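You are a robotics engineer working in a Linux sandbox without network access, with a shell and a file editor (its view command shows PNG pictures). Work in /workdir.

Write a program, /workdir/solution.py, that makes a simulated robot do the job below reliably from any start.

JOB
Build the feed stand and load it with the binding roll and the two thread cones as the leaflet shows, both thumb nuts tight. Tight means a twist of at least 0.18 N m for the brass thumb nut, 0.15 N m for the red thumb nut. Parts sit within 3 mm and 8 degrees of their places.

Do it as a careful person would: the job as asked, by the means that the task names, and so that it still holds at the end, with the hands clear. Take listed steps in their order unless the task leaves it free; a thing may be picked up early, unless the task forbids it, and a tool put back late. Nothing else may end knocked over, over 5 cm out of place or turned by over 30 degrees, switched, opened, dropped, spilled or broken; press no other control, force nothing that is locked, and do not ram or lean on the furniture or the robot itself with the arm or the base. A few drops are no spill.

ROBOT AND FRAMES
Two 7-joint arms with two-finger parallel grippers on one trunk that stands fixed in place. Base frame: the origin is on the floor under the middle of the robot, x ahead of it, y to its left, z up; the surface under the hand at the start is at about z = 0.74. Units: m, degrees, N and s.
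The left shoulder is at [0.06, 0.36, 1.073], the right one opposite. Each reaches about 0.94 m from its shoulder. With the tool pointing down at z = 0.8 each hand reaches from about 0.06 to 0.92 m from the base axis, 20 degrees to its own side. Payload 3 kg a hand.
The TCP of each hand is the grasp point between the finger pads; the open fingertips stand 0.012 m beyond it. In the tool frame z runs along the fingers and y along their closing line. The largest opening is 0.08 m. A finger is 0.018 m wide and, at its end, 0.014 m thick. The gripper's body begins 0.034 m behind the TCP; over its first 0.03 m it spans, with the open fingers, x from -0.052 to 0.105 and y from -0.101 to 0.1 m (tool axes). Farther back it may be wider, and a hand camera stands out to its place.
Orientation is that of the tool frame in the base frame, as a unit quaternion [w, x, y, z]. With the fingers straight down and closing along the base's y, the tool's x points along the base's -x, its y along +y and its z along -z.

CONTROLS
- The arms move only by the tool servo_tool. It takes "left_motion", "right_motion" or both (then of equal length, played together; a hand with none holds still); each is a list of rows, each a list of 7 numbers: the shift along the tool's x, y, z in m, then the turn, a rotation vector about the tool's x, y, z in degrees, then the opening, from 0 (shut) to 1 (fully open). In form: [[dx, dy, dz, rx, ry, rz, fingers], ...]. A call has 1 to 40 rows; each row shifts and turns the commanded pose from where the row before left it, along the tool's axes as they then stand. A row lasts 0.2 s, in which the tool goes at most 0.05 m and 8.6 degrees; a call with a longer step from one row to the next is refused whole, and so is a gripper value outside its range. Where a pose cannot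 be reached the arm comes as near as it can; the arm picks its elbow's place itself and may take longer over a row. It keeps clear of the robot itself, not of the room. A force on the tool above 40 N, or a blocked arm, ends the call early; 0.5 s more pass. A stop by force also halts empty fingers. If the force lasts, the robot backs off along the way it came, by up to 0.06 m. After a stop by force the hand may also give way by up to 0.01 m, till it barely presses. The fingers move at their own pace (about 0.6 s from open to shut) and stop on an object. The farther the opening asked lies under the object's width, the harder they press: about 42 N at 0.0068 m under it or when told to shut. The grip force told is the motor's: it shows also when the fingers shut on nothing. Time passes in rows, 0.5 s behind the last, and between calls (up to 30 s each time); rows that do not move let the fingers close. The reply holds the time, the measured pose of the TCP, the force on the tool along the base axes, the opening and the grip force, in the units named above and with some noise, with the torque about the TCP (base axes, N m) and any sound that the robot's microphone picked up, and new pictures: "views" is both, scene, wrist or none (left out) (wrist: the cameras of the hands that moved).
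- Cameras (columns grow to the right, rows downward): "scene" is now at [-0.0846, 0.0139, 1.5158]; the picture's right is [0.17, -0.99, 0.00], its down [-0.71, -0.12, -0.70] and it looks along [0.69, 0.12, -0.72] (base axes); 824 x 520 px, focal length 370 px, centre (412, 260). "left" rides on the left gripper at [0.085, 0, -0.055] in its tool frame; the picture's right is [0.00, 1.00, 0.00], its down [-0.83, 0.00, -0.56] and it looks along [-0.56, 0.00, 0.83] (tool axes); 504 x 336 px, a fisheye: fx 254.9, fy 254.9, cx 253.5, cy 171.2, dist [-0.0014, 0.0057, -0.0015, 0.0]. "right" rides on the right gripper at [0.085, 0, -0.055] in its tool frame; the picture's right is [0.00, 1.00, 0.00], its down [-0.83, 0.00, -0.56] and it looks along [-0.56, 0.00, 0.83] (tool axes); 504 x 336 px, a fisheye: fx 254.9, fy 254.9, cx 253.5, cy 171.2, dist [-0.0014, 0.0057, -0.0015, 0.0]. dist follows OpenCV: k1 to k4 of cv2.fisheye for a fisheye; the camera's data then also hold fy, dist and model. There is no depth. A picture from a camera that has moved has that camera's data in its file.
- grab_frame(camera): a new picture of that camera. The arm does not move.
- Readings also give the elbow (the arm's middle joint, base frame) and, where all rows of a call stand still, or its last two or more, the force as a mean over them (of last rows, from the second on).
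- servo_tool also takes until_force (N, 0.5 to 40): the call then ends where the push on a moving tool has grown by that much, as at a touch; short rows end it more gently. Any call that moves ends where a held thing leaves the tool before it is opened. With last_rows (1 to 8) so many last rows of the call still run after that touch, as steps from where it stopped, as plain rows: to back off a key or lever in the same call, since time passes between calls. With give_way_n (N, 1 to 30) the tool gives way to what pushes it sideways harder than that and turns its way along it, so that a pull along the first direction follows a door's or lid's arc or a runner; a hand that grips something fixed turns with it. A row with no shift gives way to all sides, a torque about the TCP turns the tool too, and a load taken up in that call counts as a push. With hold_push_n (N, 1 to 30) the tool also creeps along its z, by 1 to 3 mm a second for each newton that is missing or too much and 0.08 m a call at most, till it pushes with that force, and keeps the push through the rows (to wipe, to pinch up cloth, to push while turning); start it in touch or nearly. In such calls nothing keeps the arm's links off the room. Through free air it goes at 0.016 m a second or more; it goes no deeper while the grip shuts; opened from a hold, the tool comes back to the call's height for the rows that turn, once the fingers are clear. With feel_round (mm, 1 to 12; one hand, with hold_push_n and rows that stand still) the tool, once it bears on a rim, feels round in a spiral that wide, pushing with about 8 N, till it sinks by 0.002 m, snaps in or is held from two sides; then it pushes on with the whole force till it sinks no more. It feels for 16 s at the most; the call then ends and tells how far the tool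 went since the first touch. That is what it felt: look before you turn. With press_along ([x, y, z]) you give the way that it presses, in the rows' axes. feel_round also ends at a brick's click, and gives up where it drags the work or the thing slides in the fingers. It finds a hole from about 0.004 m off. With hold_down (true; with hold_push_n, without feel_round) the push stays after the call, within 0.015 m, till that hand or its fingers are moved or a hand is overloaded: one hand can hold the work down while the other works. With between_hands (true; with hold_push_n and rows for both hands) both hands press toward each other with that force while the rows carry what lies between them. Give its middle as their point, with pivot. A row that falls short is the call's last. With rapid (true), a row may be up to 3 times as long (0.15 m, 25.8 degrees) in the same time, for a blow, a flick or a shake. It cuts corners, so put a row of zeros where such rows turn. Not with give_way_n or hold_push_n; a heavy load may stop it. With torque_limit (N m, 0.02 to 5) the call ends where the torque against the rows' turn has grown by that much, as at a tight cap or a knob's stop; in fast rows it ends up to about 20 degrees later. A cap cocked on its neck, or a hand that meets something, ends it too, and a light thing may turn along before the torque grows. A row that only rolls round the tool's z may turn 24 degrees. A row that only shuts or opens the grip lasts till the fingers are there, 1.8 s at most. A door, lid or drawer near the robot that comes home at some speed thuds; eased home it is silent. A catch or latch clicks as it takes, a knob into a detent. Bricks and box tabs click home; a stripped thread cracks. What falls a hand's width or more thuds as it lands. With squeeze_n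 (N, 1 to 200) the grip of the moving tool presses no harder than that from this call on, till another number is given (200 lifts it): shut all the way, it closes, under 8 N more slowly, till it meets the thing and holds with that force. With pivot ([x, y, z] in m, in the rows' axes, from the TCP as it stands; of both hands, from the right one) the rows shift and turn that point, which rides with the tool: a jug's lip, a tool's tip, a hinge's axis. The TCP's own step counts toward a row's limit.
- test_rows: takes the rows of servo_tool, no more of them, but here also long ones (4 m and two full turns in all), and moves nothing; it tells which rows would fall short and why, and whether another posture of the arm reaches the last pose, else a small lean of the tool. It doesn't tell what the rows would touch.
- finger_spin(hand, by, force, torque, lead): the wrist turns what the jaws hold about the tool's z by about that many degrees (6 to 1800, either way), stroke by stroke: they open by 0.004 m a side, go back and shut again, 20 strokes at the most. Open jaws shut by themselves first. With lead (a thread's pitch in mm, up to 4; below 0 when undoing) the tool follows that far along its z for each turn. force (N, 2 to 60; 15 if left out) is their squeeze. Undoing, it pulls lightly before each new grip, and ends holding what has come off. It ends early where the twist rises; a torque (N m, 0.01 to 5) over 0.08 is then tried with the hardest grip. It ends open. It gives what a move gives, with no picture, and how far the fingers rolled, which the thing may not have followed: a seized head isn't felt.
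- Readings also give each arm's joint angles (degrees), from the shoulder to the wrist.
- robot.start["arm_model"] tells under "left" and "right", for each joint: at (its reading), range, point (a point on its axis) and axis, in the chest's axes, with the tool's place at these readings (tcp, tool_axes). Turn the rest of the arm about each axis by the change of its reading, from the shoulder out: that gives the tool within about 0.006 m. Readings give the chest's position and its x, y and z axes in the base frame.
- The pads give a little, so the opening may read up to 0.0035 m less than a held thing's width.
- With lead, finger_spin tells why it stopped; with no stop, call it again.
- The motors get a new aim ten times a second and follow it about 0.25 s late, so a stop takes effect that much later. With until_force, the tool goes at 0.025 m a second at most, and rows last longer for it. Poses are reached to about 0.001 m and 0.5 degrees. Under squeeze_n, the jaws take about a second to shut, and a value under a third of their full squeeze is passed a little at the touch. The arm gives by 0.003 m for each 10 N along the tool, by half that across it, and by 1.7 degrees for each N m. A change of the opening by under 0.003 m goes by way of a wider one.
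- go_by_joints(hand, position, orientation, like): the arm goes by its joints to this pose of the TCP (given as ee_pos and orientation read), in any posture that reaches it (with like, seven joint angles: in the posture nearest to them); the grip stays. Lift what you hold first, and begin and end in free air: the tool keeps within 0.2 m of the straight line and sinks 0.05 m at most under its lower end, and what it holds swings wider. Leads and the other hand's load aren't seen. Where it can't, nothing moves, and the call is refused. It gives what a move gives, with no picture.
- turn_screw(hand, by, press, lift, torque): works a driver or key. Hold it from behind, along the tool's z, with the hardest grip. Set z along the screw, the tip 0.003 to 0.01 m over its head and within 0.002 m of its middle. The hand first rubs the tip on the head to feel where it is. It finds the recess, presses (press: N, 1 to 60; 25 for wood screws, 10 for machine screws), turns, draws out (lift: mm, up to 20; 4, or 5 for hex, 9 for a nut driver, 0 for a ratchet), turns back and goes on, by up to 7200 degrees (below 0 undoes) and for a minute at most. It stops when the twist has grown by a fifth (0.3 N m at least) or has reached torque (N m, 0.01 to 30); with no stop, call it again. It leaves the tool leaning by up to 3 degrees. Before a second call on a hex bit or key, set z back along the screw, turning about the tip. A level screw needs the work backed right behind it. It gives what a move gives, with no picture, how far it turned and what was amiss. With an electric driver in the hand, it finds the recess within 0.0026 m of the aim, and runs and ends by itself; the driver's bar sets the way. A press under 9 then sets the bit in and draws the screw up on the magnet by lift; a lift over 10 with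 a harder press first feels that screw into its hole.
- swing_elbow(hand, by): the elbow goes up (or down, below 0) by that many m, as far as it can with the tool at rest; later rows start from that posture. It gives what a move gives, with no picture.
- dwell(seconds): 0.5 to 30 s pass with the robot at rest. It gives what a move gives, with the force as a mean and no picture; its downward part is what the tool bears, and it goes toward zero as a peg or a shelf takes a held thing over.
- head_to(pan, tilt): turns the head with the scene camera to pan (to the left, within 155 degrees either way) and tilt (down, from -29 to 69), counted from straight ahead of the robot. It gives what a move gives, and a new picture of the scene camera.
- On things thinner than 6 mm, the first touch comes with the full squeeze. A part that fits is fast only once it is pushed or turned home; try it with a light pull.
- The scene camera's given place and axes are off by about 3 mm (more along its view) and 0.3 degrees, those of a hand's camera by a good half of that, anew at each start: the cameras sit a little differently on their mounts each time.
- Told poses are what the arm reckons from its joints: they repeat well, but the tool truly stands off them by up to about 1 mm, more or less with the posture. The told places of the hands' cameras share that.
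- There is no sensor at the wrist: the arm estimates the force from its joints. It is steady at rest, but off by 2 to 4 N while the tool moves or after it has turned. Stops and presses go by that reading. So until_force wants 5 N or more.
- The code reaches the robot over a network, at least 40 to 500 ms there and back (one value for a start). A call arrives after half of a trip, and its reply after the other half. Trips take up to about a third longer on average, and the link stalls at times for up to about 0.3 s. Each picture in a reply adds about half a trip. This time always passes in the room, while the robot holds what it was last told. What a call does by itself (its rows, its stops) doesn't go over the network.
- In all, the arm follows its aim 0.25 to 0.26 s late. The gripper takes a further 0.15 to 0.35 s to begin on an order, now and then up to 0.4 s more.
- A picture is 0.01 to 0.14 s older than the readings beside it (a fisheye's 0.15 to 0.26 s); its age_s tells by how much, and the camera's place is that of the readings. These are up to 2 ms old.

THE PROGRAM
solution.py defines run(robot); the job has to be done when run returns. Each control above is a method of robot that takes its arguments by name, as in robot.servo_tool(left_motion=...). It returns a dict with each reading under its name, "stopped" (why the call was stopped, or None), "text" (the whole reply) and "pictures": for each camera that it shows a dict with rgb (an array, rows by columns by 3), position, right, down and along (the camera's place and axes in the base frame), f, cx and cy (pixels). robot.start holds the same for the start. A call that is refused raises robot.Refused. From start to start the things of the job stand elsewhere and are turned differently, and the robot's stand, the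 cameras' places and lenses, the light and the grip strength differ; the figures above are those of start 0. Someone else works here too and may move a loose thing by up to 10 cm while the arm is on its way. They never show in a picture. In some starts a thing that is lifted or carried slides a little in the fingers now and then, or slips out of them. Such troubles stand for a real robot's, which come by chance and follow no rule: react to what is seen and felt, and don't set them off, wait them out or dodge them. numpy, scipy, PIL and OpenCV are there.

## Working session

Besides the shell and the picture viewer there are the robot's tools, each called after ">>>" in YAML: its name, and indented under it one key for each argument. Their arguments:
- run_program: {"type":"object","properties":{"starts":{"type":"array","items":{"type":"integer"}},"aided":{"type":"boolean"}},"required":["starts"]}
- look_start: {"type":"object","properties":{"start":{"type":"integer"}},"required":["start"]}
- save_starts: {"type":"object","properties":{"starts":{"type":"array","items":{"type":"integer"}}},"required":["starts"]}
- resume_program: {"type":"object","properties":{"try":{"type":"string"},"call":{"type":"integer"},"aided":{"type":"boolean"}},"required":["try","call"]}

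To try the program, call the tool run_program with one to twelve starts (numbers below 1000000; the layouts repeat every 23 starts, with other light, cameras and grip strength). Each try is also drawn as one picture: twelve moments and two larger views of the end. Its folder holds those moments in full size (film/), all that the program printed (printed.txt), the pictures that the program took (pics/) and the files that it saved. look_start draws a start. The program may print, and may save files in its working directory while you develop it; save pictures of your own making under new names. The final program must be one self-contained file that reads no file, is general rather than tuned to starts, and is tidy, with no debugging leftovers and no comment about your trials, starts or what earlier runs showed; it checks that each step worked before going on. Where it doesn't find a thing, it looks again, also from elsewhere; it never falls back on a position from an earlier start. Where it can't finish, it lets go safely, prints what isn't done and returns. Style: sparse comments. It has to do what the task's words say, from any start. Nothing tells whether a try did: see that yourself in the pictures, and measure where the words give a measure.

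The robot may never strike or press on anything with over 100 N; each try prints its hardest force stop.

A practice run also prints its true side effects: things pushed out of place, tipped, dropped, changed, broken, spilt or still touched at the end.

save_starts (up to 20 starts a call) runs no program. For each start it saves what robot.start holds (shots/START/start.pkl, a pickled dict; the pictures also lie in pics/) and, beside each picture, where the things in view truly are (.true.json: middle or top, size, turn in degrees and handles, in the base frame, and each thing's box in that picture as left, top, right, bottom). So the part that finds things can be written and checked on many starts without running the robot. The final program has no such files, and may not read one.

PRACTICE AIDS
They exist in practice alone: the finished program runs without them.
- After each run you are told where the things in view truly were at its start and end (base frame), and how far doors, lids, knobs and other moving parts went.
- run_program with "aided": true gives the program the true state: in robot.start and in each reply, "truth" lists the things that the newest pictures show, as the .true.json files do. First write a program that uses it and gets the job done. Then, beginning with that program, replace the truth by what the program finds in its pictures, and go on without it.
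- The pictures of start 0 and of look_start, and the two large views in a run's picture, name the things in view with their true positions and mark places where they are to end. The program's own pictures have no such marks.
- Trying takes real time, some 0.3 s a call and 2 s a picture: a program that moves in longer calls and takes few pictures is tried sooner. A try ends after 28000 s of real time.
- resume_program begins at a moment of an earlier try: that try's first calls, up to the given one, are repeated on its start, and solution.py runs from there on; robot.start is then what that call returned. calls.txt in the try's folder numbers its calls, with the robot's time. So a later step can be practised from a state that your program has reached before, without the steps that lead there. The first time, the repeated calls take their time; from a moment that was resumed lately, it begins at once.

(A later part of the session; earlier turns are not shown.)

>>> run_program:
  starts: [1,5,6,9,11,14,16,21]
  aided: true

```text
start 1: the program ran to its end; ended at 1450 s after 507 calls; force stops 0; side effects: none; picture: runs/031_start1/film.png
truly, at the start (base frame, m): red felt washer middle [0.72, 0.292, 0.763], turned -90.0 degrees; white reel flange middle [0.79, 0.485, 0.759], turned 2.0 degrees; small binding roll middle [0.82, 0.298, 0.764], turned -90.0 degrees; yellow reel flange middle [0.638, 0.502, 0.76], turned -101.0 degrees; brake spring middle [0.653, 0.322, 0.769], turned -90.0 degrees; green guide roller middle [0.593, 0.295, 0.776], turned -90.0 degrees; spool pin middle [0.593, -0.155, 0.794], turned -90.0 degrees; spool plate middle [0.835, -0.168, 0.765], turned -90.0 degrees; orange foam pad middle [0.747, -0.168,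 0.765], turned -90.0 degrees; cone holder middle [0.555, 0.027, 0.772], turned 144.0 degrees; small black thread cone middle [0.777, -0.366, 0.797], turned 75.0 degrees; spool pin middle [0.593, -0.207, 0.794], turned -90.0 degrees; spool plate middle [0.835, -0.256, 0.765], turned -90.0 degrees; orange foam pad middle [0.747, -0.256, 0.765], turned -90.0 degrees; cone holder middle [0.648, -0.335, 0.772], turned 135.0 degrees; small red thread cone middle [0.655, -0.42, 0.785], turned 126.0 degrees
truly, at the end (base frame, m): white reel flange middle [0.695, 0.16, 0.775], turned -49.0 degrees; small binding roll middle [0.695, 0.16, 0.783], turned -161.0 degrees; yellow reel flange middle [0.695, 0.16, 0.804], turned -40.0 degrees; brake spring middle [0.673, 0.244, 0.76], turned 157.0 degrees; green guide roller middle [0.639, 0.09, 0.779], turned 180.0 degrees; spool plate middle [0.677, 0.038, 0.786], turned -101.0 degrees; orange foam pad middle [0.677, 0.038, 0.789], turned -1.0 degrees; small black thread cone middle [0.677, 0.038, 0.838], turned 75.0 degrees; spool plate middle [0.677, -0.06, 0.786], turned 34.0 degrees; orange foam pad middle [0.676, -0.06, 0.789], turned -91.0 degrees; small red thread cone middle [0.678, -0.061, 0.838], turned 126.0 degrees; square mast middle [0.742, -0.025, 0.877], turned -90.0 degrees; thread guide arm middle [0.833, 0.182, 0.773], turned -90.0 degrees; brass thumb nut middle [0.655, -0.18, 0.759], turned 131.0 degrees; red thumb nut middle [0.573, -0.065, 0.759], turned 28.0 degrees; door lever middle [0.389, 0.616, 1.021], turned to -0.0 degrees (shut 0.0, open 40.0)
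truly, parts that move: door lever turns from 0 (shut) to 40 (open) degrees: -0 at the start, -0 to -0 on the way, -0 at the end
Trying again: dropped.
Trying again: dropped.
Trying again: there is no way to take the spring.
Trying again: there is no way to take the spring.
Trying again: there is no way to take the spring.
SKIPPED spring
Trying again: dropped.
Trying again: dropped.
Trying again: there is no way to take the plate.
Trying again: there is no way to take the plate.
Trying again: there is no way to take the plate.
Trying again: dropped.
Trying again: dropped.
Trying again: the mast is not to be found.
SKIPPED mast
The feed stand is built and loaded, and both thumb nuts are tight.

start 5: the program ran to its end; ended at 2687 s after 757 calls; force stops 0; side effects: none; picture: runs/031_start5/film.png
truly, at the start (base frame, m): red felt washer middle [0.72, 0.292, 0.763], turned -90.0 degrees; white reel flange middle [0.804, 0.483, 0.759], turned 92.0 degrees; small binding roll middle [0.875, 0.341, 0.764], turned 8.0 degrees; yellow reel flange middle [0.601, 0.445, 0.76], turned -132.0 degrees; brake spring middle [0.653, 0.322, 0.769], turned -90.0 degrees; green guide roller middle [0.593, 0.295, 0.776], turned -90.0 degrees; spool pin middle [0.593, -0.155, 0.794], turned -90.0 degrees; spool plate middle [0.835, -0.168, 0.765], turned -90.0 degrees; orange foam pad middle [0.747, -0.168, 0.765], turned -90.0 degrees; cone holder middle [0.567, -0.264, 0.772], turned -157.0 degrees; small black thread cone middle [0.698, -0.357, 0.797], turned -143.0 degrees; spool pin middle [0.593, -0.207, 0.794], turned -90.0 degrees; spool plate middle [0.835, -0.256, 0.765], turned -90.0 degrees; orange foam pad middle [0.747, -0.256, 0.765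], turned -90.0 degrees; cone holder middle [0.644, -0.158, 0.772], turned 37.0 degrees; small red thread cone middle [0.79, -0.368, 0.797], turned -110.0 degrees
truly, at the end (base frame, m): white reel flange middle [0.695, 0.16, 0.775], turned -38.0 degrees; small binding roll middle [0.694, 0.159, 0.783], turned -54.0 degrees; yellow reel flange middle [0.695, 0.16, 0.804], turned -132.0 degrees; brake spring middle [0.735, 0.282, 0.759], turned 61.0 degrees; green guide roller middle [0.639, 0.09, 0.779], turned -84.0 degrees; spool plate middle [0.677, 0.038, 0.786], turned 50.0 degrees; orange foam pad middle [0.677, 0.038, 0.789], turned -18.0 degrees; small black thread cone middle [0.677, 0.037, 0.838], turned -143.0 degrees; spool pin middle [0.677, -0.06, 0.806], turned -91.0 degrees; spool plate middle [0.697, 0.001, 0.768], turned -99.0 degrees; orange foam pad middle [0.747, -0.256, 0.765], turned -90.0 degrees; cone holder middle [0.642, 0.009, 0.779], turned 23.0 degrees; small red thread cone middle [0.79, -0.368, 0.797], turned -110.0 degrees; square mast middle [0.741, -0.011, 0.854], turned -93.0 degrees; thread guide arm middle [0.71, -0.009, 0.925], turned -93.0 degrees; brass thumb nut middle [0.772, 0.36, 0.759], turned 122.0 degrees
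Trying again: dropped.
Trying again: dropped.
Trying again: there is no way to take the spring.
Trying again: there is no way to take the spring.
Trying again: there is no way to take the spring.
SKIPPED spring
Trying again: dropped.
Trying again: dropped.
Trying again: there is no way to take the plate.
Trying again: there is no way to take the plate.
Trying again: there is no way to take the plate.
Trying again: there is no way to take the plate.
Trying again: there is no way to take the plate.
Trying again: there is no way to take the plate.
Trying again: there is no way to take the plate.
Trying again: there is no way to take the plate.
SKIPPED plate
Trying again: dropped.
Trying again: dropped.
Trying again: dropped.
The feed stand is built and loaded, and both thumb nuts are tight.

start 6: the program ran to its end; ended at 1356 s after 494 calls; force stops 0; side effects: none; picture: runs/031_start6/film.png
truly, at the start (base frame, m): red felt washer middle [0.72, 0.242, 0.763], turned -90.0 degrees; white reel flange middle [0.753, 0.429, 0.759], turned 36.0 degrees; small binding roll middle [0.82, 0.248, 0.764], turned -90.0 degrees; yellow reel flange middle [0.59, 0.363, 0.76], turned 87.0 degrees; brake spring middle [0.653, 0.272, 0.769], turned -90.0 degrees; green guide roller middle [0.593, 0.245, 0.776], turned -90.0 degrees; spool pin middle [0.593, -0.205, 0.794], turned -90.0 degrees; spool plate middle [0.835, -0.218, 0.765], turned -90.0 degrees; orange foam pad middle [0.747, -0.218, 0.765], turned -90.0 degrees; cone holder middle [0.829, -0.005, 0.772], turned 48.0 degrees; small black thread cone middle [0.63, -0.427, 0.797], turned -50.0 degrees; spool pin middle [0.593, -0.257, 0.794], turned -90.0 degrees; spool plate middle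 [0.835, -0.306, 0.765], turned -90.0 degrees; orange foam pad middle [0.747, -0.306, 0.765], turned -90.0 degrees; cone holder middle [0.861, -0.466, 0.76], turned -137.0 degrees; small red thread cone middle [0.675, -0.239, 0.797], turned -82.0 degrees
truly, at the end (base frame, m): white reel flange middle [0.695, 0.11, 0.775], turned -91.0 degrees; small binding roll middle [0.695, 0.11, 0.783], turned 100.0 degrees; yellow reel flange middle [0.695, 0.11, 0.804], turned 67.0 degrees; brake spring middle [0.669, 0.207, 0.76], turned -107.0 degrees; green guide roller middle [0.639, 0.04, 0.779], turned 169.0 degrees; spool plate middle [0.677, -0.11, 0.786], turned 60.0 degrees; orange foam pad middle [0.677, -0.11, 0.789], turned -130.0 degrees; small black thread cone middle [0.677, -0.014, 0.838], turned -50.0 degrees; spool plate middle [0.677, -0.012, 0.786], turned -9.0 degrees; orange foam pad middle [0.677, -0.012, 0.789], turned 0.0 degrees; small red thread cone middle [0.678, -0.11, 0.838], turned 150.0 degrees; square mast middle [0.741, -0.061, 0.854], turned -90.0 degrees; thread guide arm middle [0.71, -0.061, 0.925], turned -90.0 degrees; brass thumb nut middle [0.566, 0.121, 0.759], turned -23.0 degrees; red thumb nut middle [0.126, -0.113, 0.053], turned 94.0 degrees; door lever middle [0.389, 0.566, 1.021], turned to -0.0 degrees (shut 0.0, open 40.0)
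truly, parts that move: door lever turns from 0 (shut) to 40 (open) degrees: -0 at the start, -0 to -0 on the way, -0 at the end
Trying again: dropped.
Trying again: dropped.
Trying again: there is no way to take the spring.
Trying again: there is no way to take the spring.
Trying again: there is no way to take the spring.
Trying again: there is no way to take the spring.
SKIPPED spring
Trying again: dropped.
Trying again: dropped.
Trying again: the right arm fell short.
Trying again: dropped.
Trying again: dropped.
Trying again: dropped.
Trying again: there is no way to take the guide.
Trying again: dropped.
Trying again: the red nut is not to be found.
SKIPPED red nut
The feed stand is built and loaded, and both thumb nuts are tight.

start 9: the program ran to its end; ended at 2061 s after 726 calls; force stops 0; side effects: none; picture: runs/031_start9/film.png
truly, at the start (base frame, m): red felt washer middle [0.72, 0.292, 0.763], turned -90.0 degrees; white reel flange middle [0.812, 0.51, 0.758], turned -100.0 degrees; small binding roll middle [0.82, 0.298, 0.764], turned -90.0 degrees; yellow reel flange middle [0.583, 0.487, 0.76], turned 105.0 degrees; brake spring middle [0.653, 0.322, 0.769], turned -90.0 degrees; green guide roller middle [0.593, 0.295, 0.776], turned -90.0 degrees; spool pin middle [0.593, -0.155, 0.794], turned -90.0 degrees; spool plate middle [0.835, -0.168, 0.765], turned -90.0 degrees; orange foam pad middle [0.747, -0.168, 0.765], turned -90.0 degrees; cone holder middle [0.548, -0.013, 0.772], turned 40.0 degrees; small black thread cone middle [0.648, -0.379, 0.797], turned -89.0 degrees; spool pin middle [0.593, -0.207, 0.794], turned -90.0 degrees; spool plate middle [0.835, -0.256, 0.765], turned -90.0 degrees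; orange foam pad middle [0.747, -0.256, 0.765], turned -90.0 degrees; cone holder middle [0.822, -0.096, 0.772], turned -47.0 degrees; small red thread cone middle [0.77, -0.368, 0.797], turned -117.0 degrees
truly, at the end (base frame, m): white reel flange middle [0.695, 0.16, 0.775], turned 45.0 degrees; small binding roll middle [0.695, 0.16, 0.783], turned -79.0 degrees; yellow reel flange middle [0.695, 0.16, 0.804], turned 45.0 degrees; brake spring middle [0.669, 0.16, 0.807], turned -147.0 degrees; green guide roller middle [0.639, 0.09, 0.779], turned 100.0 degrees; spool plate middle [0.677, -0.06, 0.786], turned -31.0 degrees; orange foam pad middle [0.695, -0.008, 0.781], turned -11.0 degrees; small black thread cone middle [0.676, 0.037, 0.838], turned -89.0 degrees; spool pin middle [0.677, -0.06, 0.806], turned 109.0 degrees; spool plate middle [0.677, 0.038, 0.786], turned -160.0 degrees; orange foam pad middle [0.677, 0.038, 0.789], turned -47.0 degrees; cone holder middle [0.822, -0.096, 0.772], turned -47.0 degrees; small red thread cone middle [0.77, -0.368, 0.797], turned -117.0 degrees; square mast middle [0.741, -0.011, 0.854], turned -91.0 degrees; thread guide arm middle [0.71, -0.01, 0.925], turned -92.0 degrees; brass thumb nut middle [0.579, 0.218, 0.759], turned 95.0 degrees
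Trying again: dropped.
Trying again: there is no way to take the white flange.
Trying again: dropped.
Trying again: there is no way to take the spring.
Trying again: there is no way to take the spring.
Trying again: there is no way to take the spring.
Trying again: there is no way to take the spring.
Trying again: there is no way to take the spring.
SKIPPED spring
Trying again: dropped.
Trying again: dropped.
Trying again: there is no way to take the pad.
Trying again: there is no way to take the pad.
Trying again: there is no way to take the pad.
Trying again: there is no way to take the pad.
Trying again: there is no way to take the pad.
Trying again: there is no way to take the pad.
Trying again: there is no way to take the pad.
Trying again: there is no way to take the pad.
SKIPPED pad
Trying again: dropped.
Trying again: dropped.
Trying again: dropped.
The feed stand is built and loaded, and both thumb nuts are tight.

start 11: the program ran to its end; ended at 1718 s after 724 calls; force stops 0; side effects: none; picture: runs/031_start11/film.png
truly, at the start (base frame, m): red felt washer middle [0.72, 0.292, 0.763], turned -90.0 degrees; white reel flange middle [0.842, 0.453, 0.759], turned 26.0 degrees; small binding roll middle [0.82, 0.298, 0.764], turned -90.0 degrees; yellow reel flange middle [0.65, 0.486, 0.76], turned -87.0 degrees; brake spring middle [0.653, 0.322, 0.769], turned -90.0 degrees; green guide roller middle [0.593, 0.295, 0.776], turned -90.0 degrees; spool pin middle [0.593, -0.155, 0.794], turned -90.0 degrees; spool plate middle [0.835, -0.168, 0.765], turned -90.0 degrees; orange foam pad middle [0.747, -0.168, 0.765], turned -90.0 degrees; cone holder middle [0.574, 0.022, 0.772], turned -96.0 degrees; small black thread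 cone middle [0.681, -0.406, 0.785], turned -98.0 degrees; spool pin middle [0.593, -0.207, 0.794], turned -90.0 degrees; spool plate middle [0.835, -0.256, 0.765], turned -90.0 degrees; orange foam pad middle [0.747, -0.256, 0.765], turned -90.0 degrees; cone holder middle [0.869, -0.426, 0.76], turned -89.0 degrees; small red thread cone middle [0.654, -0.315, 0.797], turned -43.0 degrees
truly, at the end (base frame, m): white reel flange middle [0.694, 0.16, 0.775], turned 7.0 degrees; small binding roll middle [0.694, 0.161, 0.783], turned -80.0 degrees; yellow reel flange middle [0.694, 0.161, 0.804], turned -84.0 degrees; brake spring middle [0.694, 0.161, 0.821], turned -92.0 degrees; green guide roller middle [0.638, 0.09, 0.779], turned -70.0 degrees; spool plate middle [0.676, -0.059, 0.786], turned 40.0 degrees; orange foam pad middle [0.676, 0.038, 0.789], turned 0.0 degrees; cone holder middle [0.698, -0.194, 0.767], turned -13.0 degrees; small black thread cone middle [0.675, 0.038, 0.838], turned -138.0 degrees; spool pin middle [0.676, -0.06, 0.806], turned -91.0 degrees; spool plate middle [0.676, 0.038, 0.786], turned 0.0 degrees; orange foam pad middle [0.676, -0.06, 0.789], turned -100.0 degrees; small red thread cone middle [0.654, -0.315, 0.797], turned -43.0 degrees; square mast middle [0.74, -0.01, 0.854], turned -3.0 degrees; thread guide arm middle [0.71, -0.009, 0.925], turned -93.0 degrees; brass thumb nut middle [0.694, 0.161, 0.836], turned -36.0 degrees
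Trying again: dropped.
Trying again: dropped.
Trying again: there is no way to take the spring.
Trying again: dropped.
Trying again: dropped.
Trying again: dropped.
SKIPPED holder
Trying again: dropped.
Trying again: dropped.
The feed stand is built and loaded, and both thumb nuts are tight.

start 14: the program ran to its end; ended at 1525 s after 644 calls; force stops 0; side effects: none; picture: runs/031_start14/film.png
truly, at the start (base frame, m): red felt washer middle [0.72, 0.292, 0.763], turned -90.0 degrees; white reel flange middle [0.87, 0.487, 0.759], turned -8.0 degrees; small binding roll middle [0.82, 0.298, 0.764], turned -90.0 degrees; yellow reel flange middle [0.598, 0.499, 0.76], turned 161.0 degrees; brake spring middle [0.653, 0.322, 0.769], turned -90.0 degrees; green guide roller middle [0.593, 0.295, 0.776], turned -90.0 degrees; spool pin middle [0.593, -0.155, 0.794], turned -90.0 degrees; spool plate middle [0.835, -0.168, 0.765], turned -90.0 degrees; orange foam pad middle [0.747, -0.168, 0.765], turned -90.0 degrees; cone holder middle [0.671, -0.224, 0.772], turned -58.0 degrees; small black thread cone middle [0.683, -0.377, 0.797], turned -75.0 degrees; spool pin middle [0.593, -0.207, 0.794], turned -90.0 degrees; spool plate middle [0.835, -0.256, 0.765], turned -90.0 degrees; orange foam pad middle [0.747, -0.256, 0.765], turned -90.0 degrees; cone holder middle [0.561, -0.25, 0.772], turned -178.0 degrees; small red thread cone middle [0.57, -0.32, 0.797], turned -8.0 degrees
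truly, at the end (base frame, m): white reel flange middle [0.694, 0.161, 0.775], turned -107.0 degrees; small binding roll middle [0.694, 0.16, 0.783], turned 18.0 degrees; yellow reel flange middle [0.693, 0.161, 0.804], turned 168.0 degrees; brake spring middle [0.694, 0.161, 0.821], turned -111.0 degrees; green guide roller middle [0.638, 0.09, 0.779], turned 148.0 degrees; spool plate middle [0.676, 0.039, 0.786], turned 22.0 degrees; orange foam pad middle [0.676, 0.039, 0.789], turned -1.0 degrees; small black thread cone middle [0.675, 0.039, 0.838], turned -75.0 degrees; spool plate middle [0.677, -0.059, 0.786], turned 26.0 degrees; orange foam pad middle [0.677, -0.059, 0.789], turned -9.0 degrees; cone holder middle [0.677, -0.059, 0.813], turned 133.0 degrees; small red thread cone middle [0.676, -0.059, 0.838], turned -8.0 degrees; square mast middle [0.74, -0.01, 0.854], turned -92.0 degrees; thread guide arm middle [0.71, -0.009, 0.925], turned -92.0 degrees; brass thumb nut middle [0.694, 0.161, 0.836], turned -4.0 degrees; red thumb nut middle [0.74, -0.01, 0.944], turned -70.0 degrees
Trying again: dropped.
Trying again: dropped.
Trying again: dropped.
Trying again: dropped.
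Trying again: dropped.
Trying again: dropped.
Trying again: dropped.
Trying again: dropped.
The feed stand is built and loaded, and both thumb nuts are tight.

start 16: the program ran to its end; ended at 2373 s after 718 calls; force stops 0; side effects: none; picture: runs/031_start16/film.png
truly, at the start (base frame, m): red felt washer middle [0.72, 0.342, 0.763], turned -90.0 degrees; white reel flange middle [0.812, 0.536, 0.759], turned -79.0 degrees; small binding roll middle [0.82, 0.348, 0.764], turned -90.0 degrees; yellow reel flange middle [0.623, 0.497, 0.76], turned -41.0 degrees; brake spring middle [0.653, 0.372, 0.769], turned -90.0 degrees; green guide roller middle [0.593, 0.345, 0.776], turned -90.0 degrees; spool pin middle [0.593, -0.105, 0.794], turned -90.0 degrees; spool plate middle [0.835, -0.118, 0.765], turned -90.0 degrees; orange foam pad middle [0.747, -0.118, 0.765], turned -90.0 degrees; cone holder middle [0.629, -0.326, 0.772], turned -153.0 degrees; small black thread cone middle [0.925, -0.188, 0.785], turned 60.0 degrees; spool pin middle [0.593, -0.157, 0.794], turned -90.0 degrees; spool plate middle [0.835, -0.206, 0.765], turned -90.0 degrees; orange foam pad middle [0.747, -0.206, 0.765], turned -90.0 degrees; cone holder middle [0.661, -0.257, 0.772], turned -155.0 degrees; small red thread cone middle [0.557, -0.229, 0.797], turned -155.0 degrees
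truly, at the end (base frame, m): white reel flange middle [0.694, 0.21, 0.775], turned -166.0 degrees; small binding roll middle [0.694, 0.21, 0.783], turned 172.0 degrees; yellow reel flange middle [0.694, 0.21, 0.804], turned -68.0 degrees; brake spring middle [0.694, 0.21, 0.821], turned 87.0 degrees; green guide roller middle [0.638, 0.14, 0.779], turned 109.0 degrees; spool plate middle [0.677, -0.01, 0.786], turned 51.0 degrees; orange foam pad middle [0.691, 0.042, 0.782], turned -19.0 degrees; cone holder middle [0.629, -0.326, 0.772], turned -153.0 degrees; small black thread cone middle [0.677, 0.086, 0.838], turned 150.0 degrees; spool pin middle [0.677, -0.01, 0.806], turned -89.0 degrees; spool plate middle [0.676, 0.088, 0.786], turned -110.0 degrees; orange foam pad middle [0.677, 0.088, 0.789], turned -26.0 degrees; small red thread cone middle [0.557, -0.229, 0.797], turned -155.0 degrees; square mast middle [0.741, 0.04, 0.854], turned -179.0 degrees; thread guide arm middle [0.727, 0.077, 0.776], turned -88.0 degrees; brass thumb nut middle [0.694, 0.21, 0.836], turned -121.0 degrees
Trying again: dropped.
Trying again: dropped.
Trying again: dropped.
Trying again: dropped.
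Trying again: there is no way to take the pad.
Trying again: there is no way to take the pad.
Trying again: there is no way to take the pad.
Trying again: there is no way to take the pad.
Trying again: there is no way to take the pad.
Trying again: there is no way to take the pad.
Trying again: there is no way to take the pad.
Trying again: there is no way to take the pad.
SKIPPED pad
Trying again: dropped.
Trying again: dropped.
Trying again: there is no way to take the guide.
Trying again: there is no way to take the guide.
Trying again: there is no way to take the guide.
Trying again: there is no way to take the guide.
Trying again: there is no way to take the guide.
Trying again: there is no way to take the guide.
Trying again: there is no way to take the guide.
SKIPPED guide
The feed stand is built and loaded, and both thumb nuts are tight.

start 21: the program ran to its end; ended at 1500 s after 584 calls; force stops 0; side effects: none; picture: runs/031_start21/film.png
truly, at the start (base frame, m): red felt washer middle [0.72, 0.292, 0.763], turned -90.0 degrees; white reel flange middle [0.827, 0.491, 0.759], turned 108.0 degrees; small binding roll middle [0.82, 0.298, 0.764], turned -90.0 degrees; yellow reel flange middle [0.604, 0.439, 0.76], turned -1.0 degrees; brake spring middle [0.653, 0.322, 0.769], turned -90.0 degrees; green guide roller middle [0.593, 0.295, 0.776], turned -90.0 degrees; spool pin middle [0.593, -0.155, 0.794], turned -90.0 degrees; spool plate middle [0.835, -0.168, 0.765], turned -90.0 degrees; orange foam pad middle [0.747, -0.168, 0.765], turned -90.0 degrees; cone holder middle [0.927, -0.297, 0.76], turned 175.0 degrees; small black thread cone middle [0.577, -0.288, 0.797], turned -146.0 degrees; spool pin middle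 [0.593, -0.207, 0.794], turned -90.0 degrees; spool plate middle [0.835, -0.256, 0.765], turned -90.0 degrees; orange foam pad middle [0.747, -0.256, 0.765], turned -90.0 degrees; cone holder middle [0.556, -0.046, 0.772], turned 9.0 degrees; small red thread cone middle [0.81, -0.406, 0.785], turned -111.0 degrees
truly, at the end (base frame, m): white reel flange middle [0.695, 0.16, 0.775], turned 27.0 degrees; small binding roll middle [0.694, 0.159, 0.783], turned -80.0 degrees; yellow reel flange middle [0.695, 0.16, 0.804], turned -1.0 degrees; brake spring middle [0.626, 0.381, 0.76], turned -92.0 degrees; green guide roller middle [0.64, 0.09, 0.779], turned 100.0 degrees; spool plate middle [0.677, -0.06, 0.786], turned 0.0 degrees; orange foam pad middle [0.678, 0.038, 0.789], turned 0.0 degrees; small black thread cone middle [0.676, 0.038, 0.838], turned -136.0 degrees; spool plate middle [0.678, 0.038, 0.786], turned -117.0 degrees; orange foam pad middle [0.677, -0.06, 0.789], turned -101.0 degrees; small red thread cone middle [0.678, -0.061, 0.838], turned -111.0 degrees; square mast middle [0.741, -0.011, 0.854], turned -89.0 degrees; thread guide arm middle [0.71, -0.011, 0.925], turned -90.0 degrees; brass thumb nut middle [0.585, 0.13, 0.759], turned -93.0 degrees; red thumb nut middle [0.741, -0.011, 0.944], turned 147.0 degrees; door lever middle [0.389, 0.616, 1.021], turned to -0.0 degrees (shut 0.0, open 40.0)
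truly, parts that move: door lever turns from 0 (shut) to 40 (open) degrees: -0 at the start, -0 to -0 on the way, -0 at the end
Trying again: the washer slipped out of the fingers.
Trying again: dropped.
Trying again: there is no way to take the spring.
Trying again: there is no way to take the spring.
SKIPPED spring
Trying again: dropped.
Trying again: dropped.
Trying again: dropped.
Trying again: the holder slipped out of the fingers.
Trying again: dropped.
Trying again: dropped.
The feed stand is built and loaded, and both thumb nuts are tight.
```

```bash
cd /workdir; wc -l src/*; ls runs | tail -30
```

```text
   90 src/a_geometry.py
  237 src/b_shapes.py
  243 src/c_vision.py
  311 src/d_bench.py
  167 src/e_arm.py
  314 src/f_plan.py
  189 src/g_eyes.py
  281 src/h_job.py
 1832 total
027_start55
027_start56
027_start57
027_start60
027_start62
027_start63
027_start65
027_start66
028_start18
029_start1
030_start0
030_start12
030_start13
030_start15
030_start18
030_start2
030_start22
030_start3
030_start38
030_start4
030_start41
030_start7
031_start1
031_start11
031_start14
031_start16
031_start21
031_start5
031_start6
031_start9
```

```bash
cd /workdir; cat src/a_geometry.py src/b_shapes.py
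```

```text
"""Builds the feed stand from the kit on the table. Lengths are in mm and angles in degrees."""
from collections import namedtuple
from contextlib import contextmanager, suppress

import cv2
import numpy as np
from scipy.spatial.transform import Rotation

UP = np.array([0., 0., 1.])
DOWN = np.diag([-1., 1., -1.])
inverse = np.linalg.inv


# ---------------------------------------------------------------- geometry

def turn(x=0., y=0., z=0.):
    return Rotation.from_rotvec([x, y, z], degrees=True).as_matrix()


def pose(place=(0, 0, 0), axes=np.eye(3)):
    T = np.eye(4)
    T[:3, :3], T[:3, 3] = axes, place
    return T


def apply(T, points):
    return np.asarray(points, float) @ T[:3, :3].T + T[:3, 3]


def shifted(T, by):
    return pose(T[:3, 3] + by, T[:3, :3])


def raised(T, by):
    return shifted(T, by * UP)


def spun(T, by):
    return T @ pose(axes=turn(z=by))


def unit(v):
    return v / np.maximum(np.linalg.norm(v, axis=-1, keepdims=True), 1e-9)


def dot(a, b):
    return (a * b).sum(-1)


def angle(a, b):
    return np.degrees(np.arccos(np.clip(dot(a, b), -1, 1)))


def swing(a, b):
    """Rotation vector of the shortest turn from direction a to direction b."""
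    return unit(np.cross(a, b) + [1e-7, 0, 0]) * angle(a, b)


def tilt(T):
    return angle(T[:3, 2], UP)


def heading(v):
    return np.degrees(np.arctan2(v[1], v[0]))


def apart(a, b):
    return np.hypot(a[0] - b[0], a[1] - b[1])


def grid(*axes):
    return np.stack(np.meshgrid(*axes, indexing='ij'), -1).reshape(-1, len(axes))


def ramp(x, zero, one):
    return np.clip((x - zero) / (one - zero), 0, 1)


def hidden(points, eye, columns):
    """Which points lie behind upright cylinders (x, y, radius, bottom, top), seen from the eye."""
    if not len(columns):
        return np.zeros(len(points), bool)
    ray = (eye - points)[:, None]
    rise = np.where(abs(ray[..., 2]) < 1e-3, 1e-3, ray[..., 2])
    a, b = ((columns[:, k] - points[:, None, 2]) / rise for k in (3, 4))
    first, last = np.maximum(np.minimum(a, b), 0), np.minimum(np.maximum(a, b), 1)
    to, flat = columns[:, :2] - points[:, None, :2], ray[..., :2]
    along = np.clip(dot(to, flat) / (dot(flat, flat) + 1e-9), first, last)
    return ((first < last) & (np.linalg.norm(to - along[..., None] * flat, axis=2) < columns[:, 2])).any(1)


# ---------------------------------------------------------------- shapes

RED, ORANGE, YELLOW, GREEN, BLUE, WOOD, BLACK, WHITE, STEEL, MAT, ANY = range(11)


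class Shape:
    """A body of turned and square pieces, with its origin in the middle of its foot.

    edges: place, direction, normals of the two faces, rounding, colour. skin: place, normal, colour.
    """

    def __init__(self):
        self.edges, self.skin = np.zeros((0, 14)), np.zeros((0, 7))
        self.walls, self.slabs = [], np.zeros((0, 5))
        self.round, self.solid_to = True, np.inf

    def _add(self, name, vectors, *numbers):
        rows = np.hstack(np.broadcast_arrays(*vectors))
        setattr(self, name, np.vstack([getattr(self, name), np.c_[rows, np.tile(numbers, (len(rows), 1))]]))

    def turned(self, colour, *profile, at=(0, 0)):
        """Adds a piece by its profile of (radius, height, rounding), from the top outward and down."""
        rounding = [(*corner, 0)[2] for corner in profile]
        profile, centre = np.array([corner[:2] for corner in profile], float), np.r_[at, 0]
        steps = np.diff(profile, axis=0)
        normals = unit(np.c_[-steps[:, 1], steps[:, 0]])

        def spokes(count):
            a = (np.arange(count) + 0.5) * 2 * np.pi / count
            return np.c_[np.cos(a), np.sin(a), 0 * a]

        for k, (r, z) in enumerate(profile[1:-1]):
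            out = spokes(int(np.clip(3 * r + 0.5, 20, 72)))
            faces = [out * n[0] + UP * n[1] for n in normals[k:k + 2]]
            self._add('edges', [centre + out * r + UP * z, np.cross(UP, out), *faces], rounding[k + 1], colour)
        for a, b, n in zip(profile, profile[1:], normals):
            length = np.linalg.norm(b - a)
            if n[0] > -0.5 and length > 2.5:
                for r, z in np.linspace(a, b, int(length / 20) + 3)[1:-1]:
                    out = spokes(12)
                    self._add('skin', [centre + out * r + UP * z, out * n[0] + UP * n[1]], colour)
            if n[0] > 0.5:
                if length > 5:
                    self.walls.append((centre, a, b, n, colour))
                cuts = np.linspace(a, b, int(length / 22) + 2)
                for top, foot in zip(cuts, cuts[1:]):
                    self.slabs = np.vstack([self.slabs, [*at, max(top[0], foot[0]), foot[1], top[1]]])
        self.round &= not any(at)
        return self

    def square(self, colour, width, length, foot, top, rounding=0, at=(0, 0), hole=False):
        centre, half, e = np.r_[at, (foot + top) / 2], np.array([width, length, top - foot]) / 2, np.eye(3)
        for k in range(3):
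            i, j = (k + 1) % 3, (k + 2) % 3
            run = np.linspace(-0.85, 0.85, int(np.clip(half[k] / 2, 6, 36)))[:, None] * e[k]
            for a, b in grid([-1, 1], [-1, 1]):
                place, faces = centre + half * (run + a * e[i] + b * e[j]), [a * e[i], b * e[j]]
                if not hole:
                    self._add('edges', [place, e[k], *faces], rounding, colour)
                elif faces[0][2] + faces[1][2] > 0:
                    self._add('edges', [place, e[k], UP, UP - sum(faces)], rounding, colour)
            if not hole and min(half[i], half[j]) * 15 > max(half[i], half[j]):
                spots = grid(*[np.linspace(-0.6, 0.6, int(np.clip(half[m] / 15, 2, 6))) for m in (i, j)]) @ e[[i, j]]
                for a in (-1, 1):
                    self._add('skin', [centre + half * (spots + a * e[k]), a * e[k]], colour)
        if not hole and width < 50:
            cuts = np.linspace(foot, top, int((top - foot) / 22) + 2)
            self.slabs = np.vstack([self.slabs] + [[*at, width / 2, a, b] for a, b in zip(cuts, cuts[1:])])
        self.round = False
        return self

    def stressed(self, telling, weight):
        """Gives the most telling edges more weight."""
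        self.edges = np.vstack([self.edges] + [self.edges[telling]] * (weight - 1))
        return self

    def outline(self, eye):
        """Edges seen from the eye: place, direction, outward side (zero for a crease), colour."""
        place, run, one, two, rounding, colour = np.split(self.edges, [3, 6, 9, 12, 13], axis=1)
        sight = unit(eye - place)
        front = np.c_[dot(one, sight), dot(two, sight)] > 0.02
        across, crease = unit(np.cross(run, sight)), front.all(1, keepdims=True)
        out = across * np.sign(dot(across, one + two))[:, None] * ~crease
        place = place + rounding * (out + crease * unit(one + two) - (one + two) / (1 + dot(one, two))[:, None])
        found = [np.hstack([place, run, out, colour])[front.any(1)]]
        for centre, a, b, n, colour in self.walls:
            to = eye - centre
            reach = (a[0] - n[1] / n[0] * (to[2] - a[1])) / max(np.hypot(*to[:2]), 1e-6)
            if abs(reach) < 0.95:
                for side in np.arctan2(to[1], to[0]) + np.array([-1, 1]) * np.arccos(reach):
                    out = np.array([np.cos(side), np.sin(side), 0])
                    ends = [centre + out * r + UP * z for r, z in (a, b)]
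                    line = np.linspace(*ends, int(np.clip(abs(a[1] - b[1]) / 2.5 + 0.1, 5, 24)) + 2)[1:-1]
                    rest = np.r_[unit(ends[0] - ends[1]), out * n[0] + UP * n[1], colour]
                    found.append(np.c_[line, np.tile(rest, (len(line), 1))])
        return self._unhidden(np.vstack(found), eye)

    def surface(self, eye):
        return self._unhidden(self.skin[dot(self.skin[:, 3:6], unit(eye - self.skin[:, :3])) > 0.25], eye)

    def _unhidden(self, rows, eye):
        lifted = rows[:, :3] + 1.5 * unit(eye - rows[:, :3])
        return rows[~hidden(lifted, eye, self.cores)]

    def __add__(self, other):
        both = Shape()
        for name in ('edges', 'skin', 'slabs'):
            setattr(both, name, np.vstack([getattr(self, name), getattr(other, name)]))
        both.walls, both.round, both.solid_to = self.walls + other.walls, self.round and other.round, self.solid_to
        return both

    def columns(self, T):
        """Upright cylinders that enclose the body at this pose."""
        s, c = np.sin(np.radians(tilt(T))), abs(T[2, 2])
        half, r = (self.slabs[:, 4] - self.slabs[:, 3]) / 2, self.slabs[:, 2]
        middle = apply(T, np.c_[self.slabs[:, :2], self.slabs[:, 3] + half])
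        rise = r * s + half * c
        return np.c_[middle[:, :2], np.hypot(r, half * s), middle[:, 2] - rise, middle[:, 2] + rise]

    def distance(self, points):
        x, y, r, foot, top = self.slabs.T
        beside = np.hypot(points[:, :1] - x, points[:, 1:2] - y) - r
        beyond = np.maximum(points[:, 2:] - top, foot - points[:, 2:])
        return np.hypot(np.maximum(beside, 0), np.maximum(beyond, 0)).min(1)

    @property
    def cores(self):
        return np.minimum(self.slabs * [1, 1, 0.85, 1, 1] - [0, 0, 0.5, 0, 0.5], [np.inf] * 4 + [self.solid_to])

    @property
    def height(self):
        return self.edges[:, 2].max()

    @property
    def radius(self):
        return np.hypot(*self.edges[:, :2].T).max()

    @property
    def taper(self):
        return max([np.degrees(np.arcsin(n[1])) for _, a, b, n, _ in self.walls if a[1] - b[1] > 30], default=0)

    def rested(self, place, axes, level):
        """The pose with its middle over a place and its lowest point on a level."""
        T = pose(np.r_[place[:2], 0] - axes[:, 2] * self.height / 2, axes)
        return raised(T, level - apply(T, self.edges[:, :3])[:, 2].min())


def ring(colour, hole, radius, height, rounding):
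    return Shape().turned(colour, (hole, height - 2), (hole, height), (radius, height, rounding), (radius, 0, rounding),
                          (hole, 0), (hole, 2))


def nut(colour, hole, flat, ridges, collar):
    return Shape().turned(colour, (hole, 12.3), (hole, 14.3), (hole + 1, 15.3), (flat, 15.3), (ridges, 13.7), (ridges, 3.8),
                          (collar, 3.8), (collar, 0), (hole, 0), (hole, 2))


def flange(colour, hub, flat, height):
    return Shape().turned(colour, (4.3, height - 2), (4.3, height), (flat, height), (hub, height - hub + flat), (hub, 3.5),
                          (59.8, 3.5, 0.6), (59.8, 0, 0.6), (4.3, 0))


def plate():
    shape = Shape().turned(BLACK, (4.4, 0.5), (4.4, 3), (28, 3), (28, 8), (30, 8, 0.5), (30, 0, 0.8), (4.4, 0), (4.4, 0.5))
    shape.solid_to = 0
    return shape


def holder():
    shape = Shape().turned(WHITE, (4.1, 40.5), (11.4, 40.5), (13.5, 38), (17.4, 0), (4.1, 0), (4.1, 2))
    return shape.turned(ANY, (4.1, 38), (4.1, 40.5), (6, 40.5)).stressed(shape.edges[:, 13] == ANY, 2)


def mast():
    shape = Shape().square(ANY, 12, 12, 0, 168, 0.5).turned(ANY, (0, 180.5), (3, 180.5, 1), (3, 168))
    return shape.stressed(shape.edges[:, 2] < 1, 3)


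def peg():
    shape = Shape().turned(WOOD, (0, 0), (7.5, 0), (7.5, -9), (0, -9))
    shape.slabs = np.vstack([shape.slabs, [0, 0, 3, 0, 10]])
    return shape


def cone(colour):
    return (Shape().turned(colour, (12, 84), (14.5, 84), (17.5, 80), (26, 8), (22, 3))
            .turned(ANY, (10, 88), (10, 90), (12, 90), (12.5, 84)).turned(ANY, (22, 3), (22, 0), (19, 0), (19, 2)))


def guide():
    shape = Shape().square(BLACK, 20, 20, 0, 22, 0.8).turned(BLACK, (3.3, 20), (3.3, 22), (10, 22))
    for eye in ((-64, -49), (-64, 49)):
        shape.turned(WHITE, (2.5, 12), (2.5, 14), (6, 14), (6, 11), (2.5, 11), at=eye)
        shape.slabs = np.vstack([shape.slabs] + [[*np.multiply(eye, k), 2, 11, 14] for k in np.arange(0.2, 0.9, 0.09)])
    return shape


def base():
    shape = Shape().square(BLUE, 149.8, 340.1, 0, 12.1, 3)
    for at, radius, bright, top in ((SPINDLE, 4, 70, 86.1), (ROLLER_PIN, 3.05, 45.5, 47)):
        shape.turned(ANY, (0, top), (radius, top, 1.2), (radius, bright), (0, bright), at=at)
        shape.turned(BLUE, (radius, bright - 2), (radius, 12), at=at)
    for at in SOCKETS:
        shape.turned(BLUE, (3.95, 28), (3.95, 29.6, 0.3), (11.75, 29.6, 0.75), (11.75, 12), at=at)
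    shape.square(BLUE, 24.25, 24.25, 12, 42, 0.35, MAST_SOCKET)
    return shape.square(BLUE, 12.9, 12.9, 12, 42, 0.3, MAST_SOCKET, hole=True)


SPINDLE, ROLLER_PIN, MAST_SOCKET = (-0.1, 100), (-56.2, 29.9), (45.85, -71.35)
SOCKETS = [(-18.4, -22.5), (-18.4, -120.65)]

SHAPES = {
    'base': base(),
    'mat': Shape().square(MAT, 336, 878, 11, 12),
    'peg': peg(),
    'cup': Shape().turned(WOOD, (4.3, 14), (4.3, 16), (10.3, 16), (10.3, 0), (0, 0)),
    'block': Shape().square(WOOD, 26, 26, 0, 28),
    'yellow flange': flange(YELLOW, 15, 14, 17.5),
    'white flange': flange(WHITE, 19.2, 17, 15.4),
    'roll': (Shape().turned(BLACK, (23, 25), (48, 25, 2), (48, 0, 2), (23, 0))
             .turned(WOOD, (20, 22), (20, 25), (23, 25), (30, 25))),
    'red cone': cone(RED),
    'black cone': cone(BLACK),
    'pad': ring(ORANGE, 4.35, 25.5, 8.2, 1.3),
    'washer': ring(RED, 4.7, 24.85, 4.3, 0.65),
    'plate': plate(),
    'roller': Shape().turned(GREEN, (3.45, 28), (3.45, 30.2), (10.8, 30.2, 0.6), (10.8, 28, 0.6), (8, 28), (8, 2.2),
                             (10.8, 2.2, 0.6), (10.8, 0, 0.6), (3.45, 0), (3.45, 2)),
    'holder': holder(),
    'brass nut': nut(YELLOW, 4.3, 14.45, 15.55, 13.1),
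    'red nut': nut(RED, 3.2, 11.5, 12.65, 10.3),
    'guide': guide(),
    'mast': mast(),
    'pin': Shape().turned(ANY, (0, 84), (4.05, 84, 1), (4.05, 0, 1), (0, 0)),
    'spring': ring(ANY, 5.7, 7.65, 16.1, 1.9),
}
```

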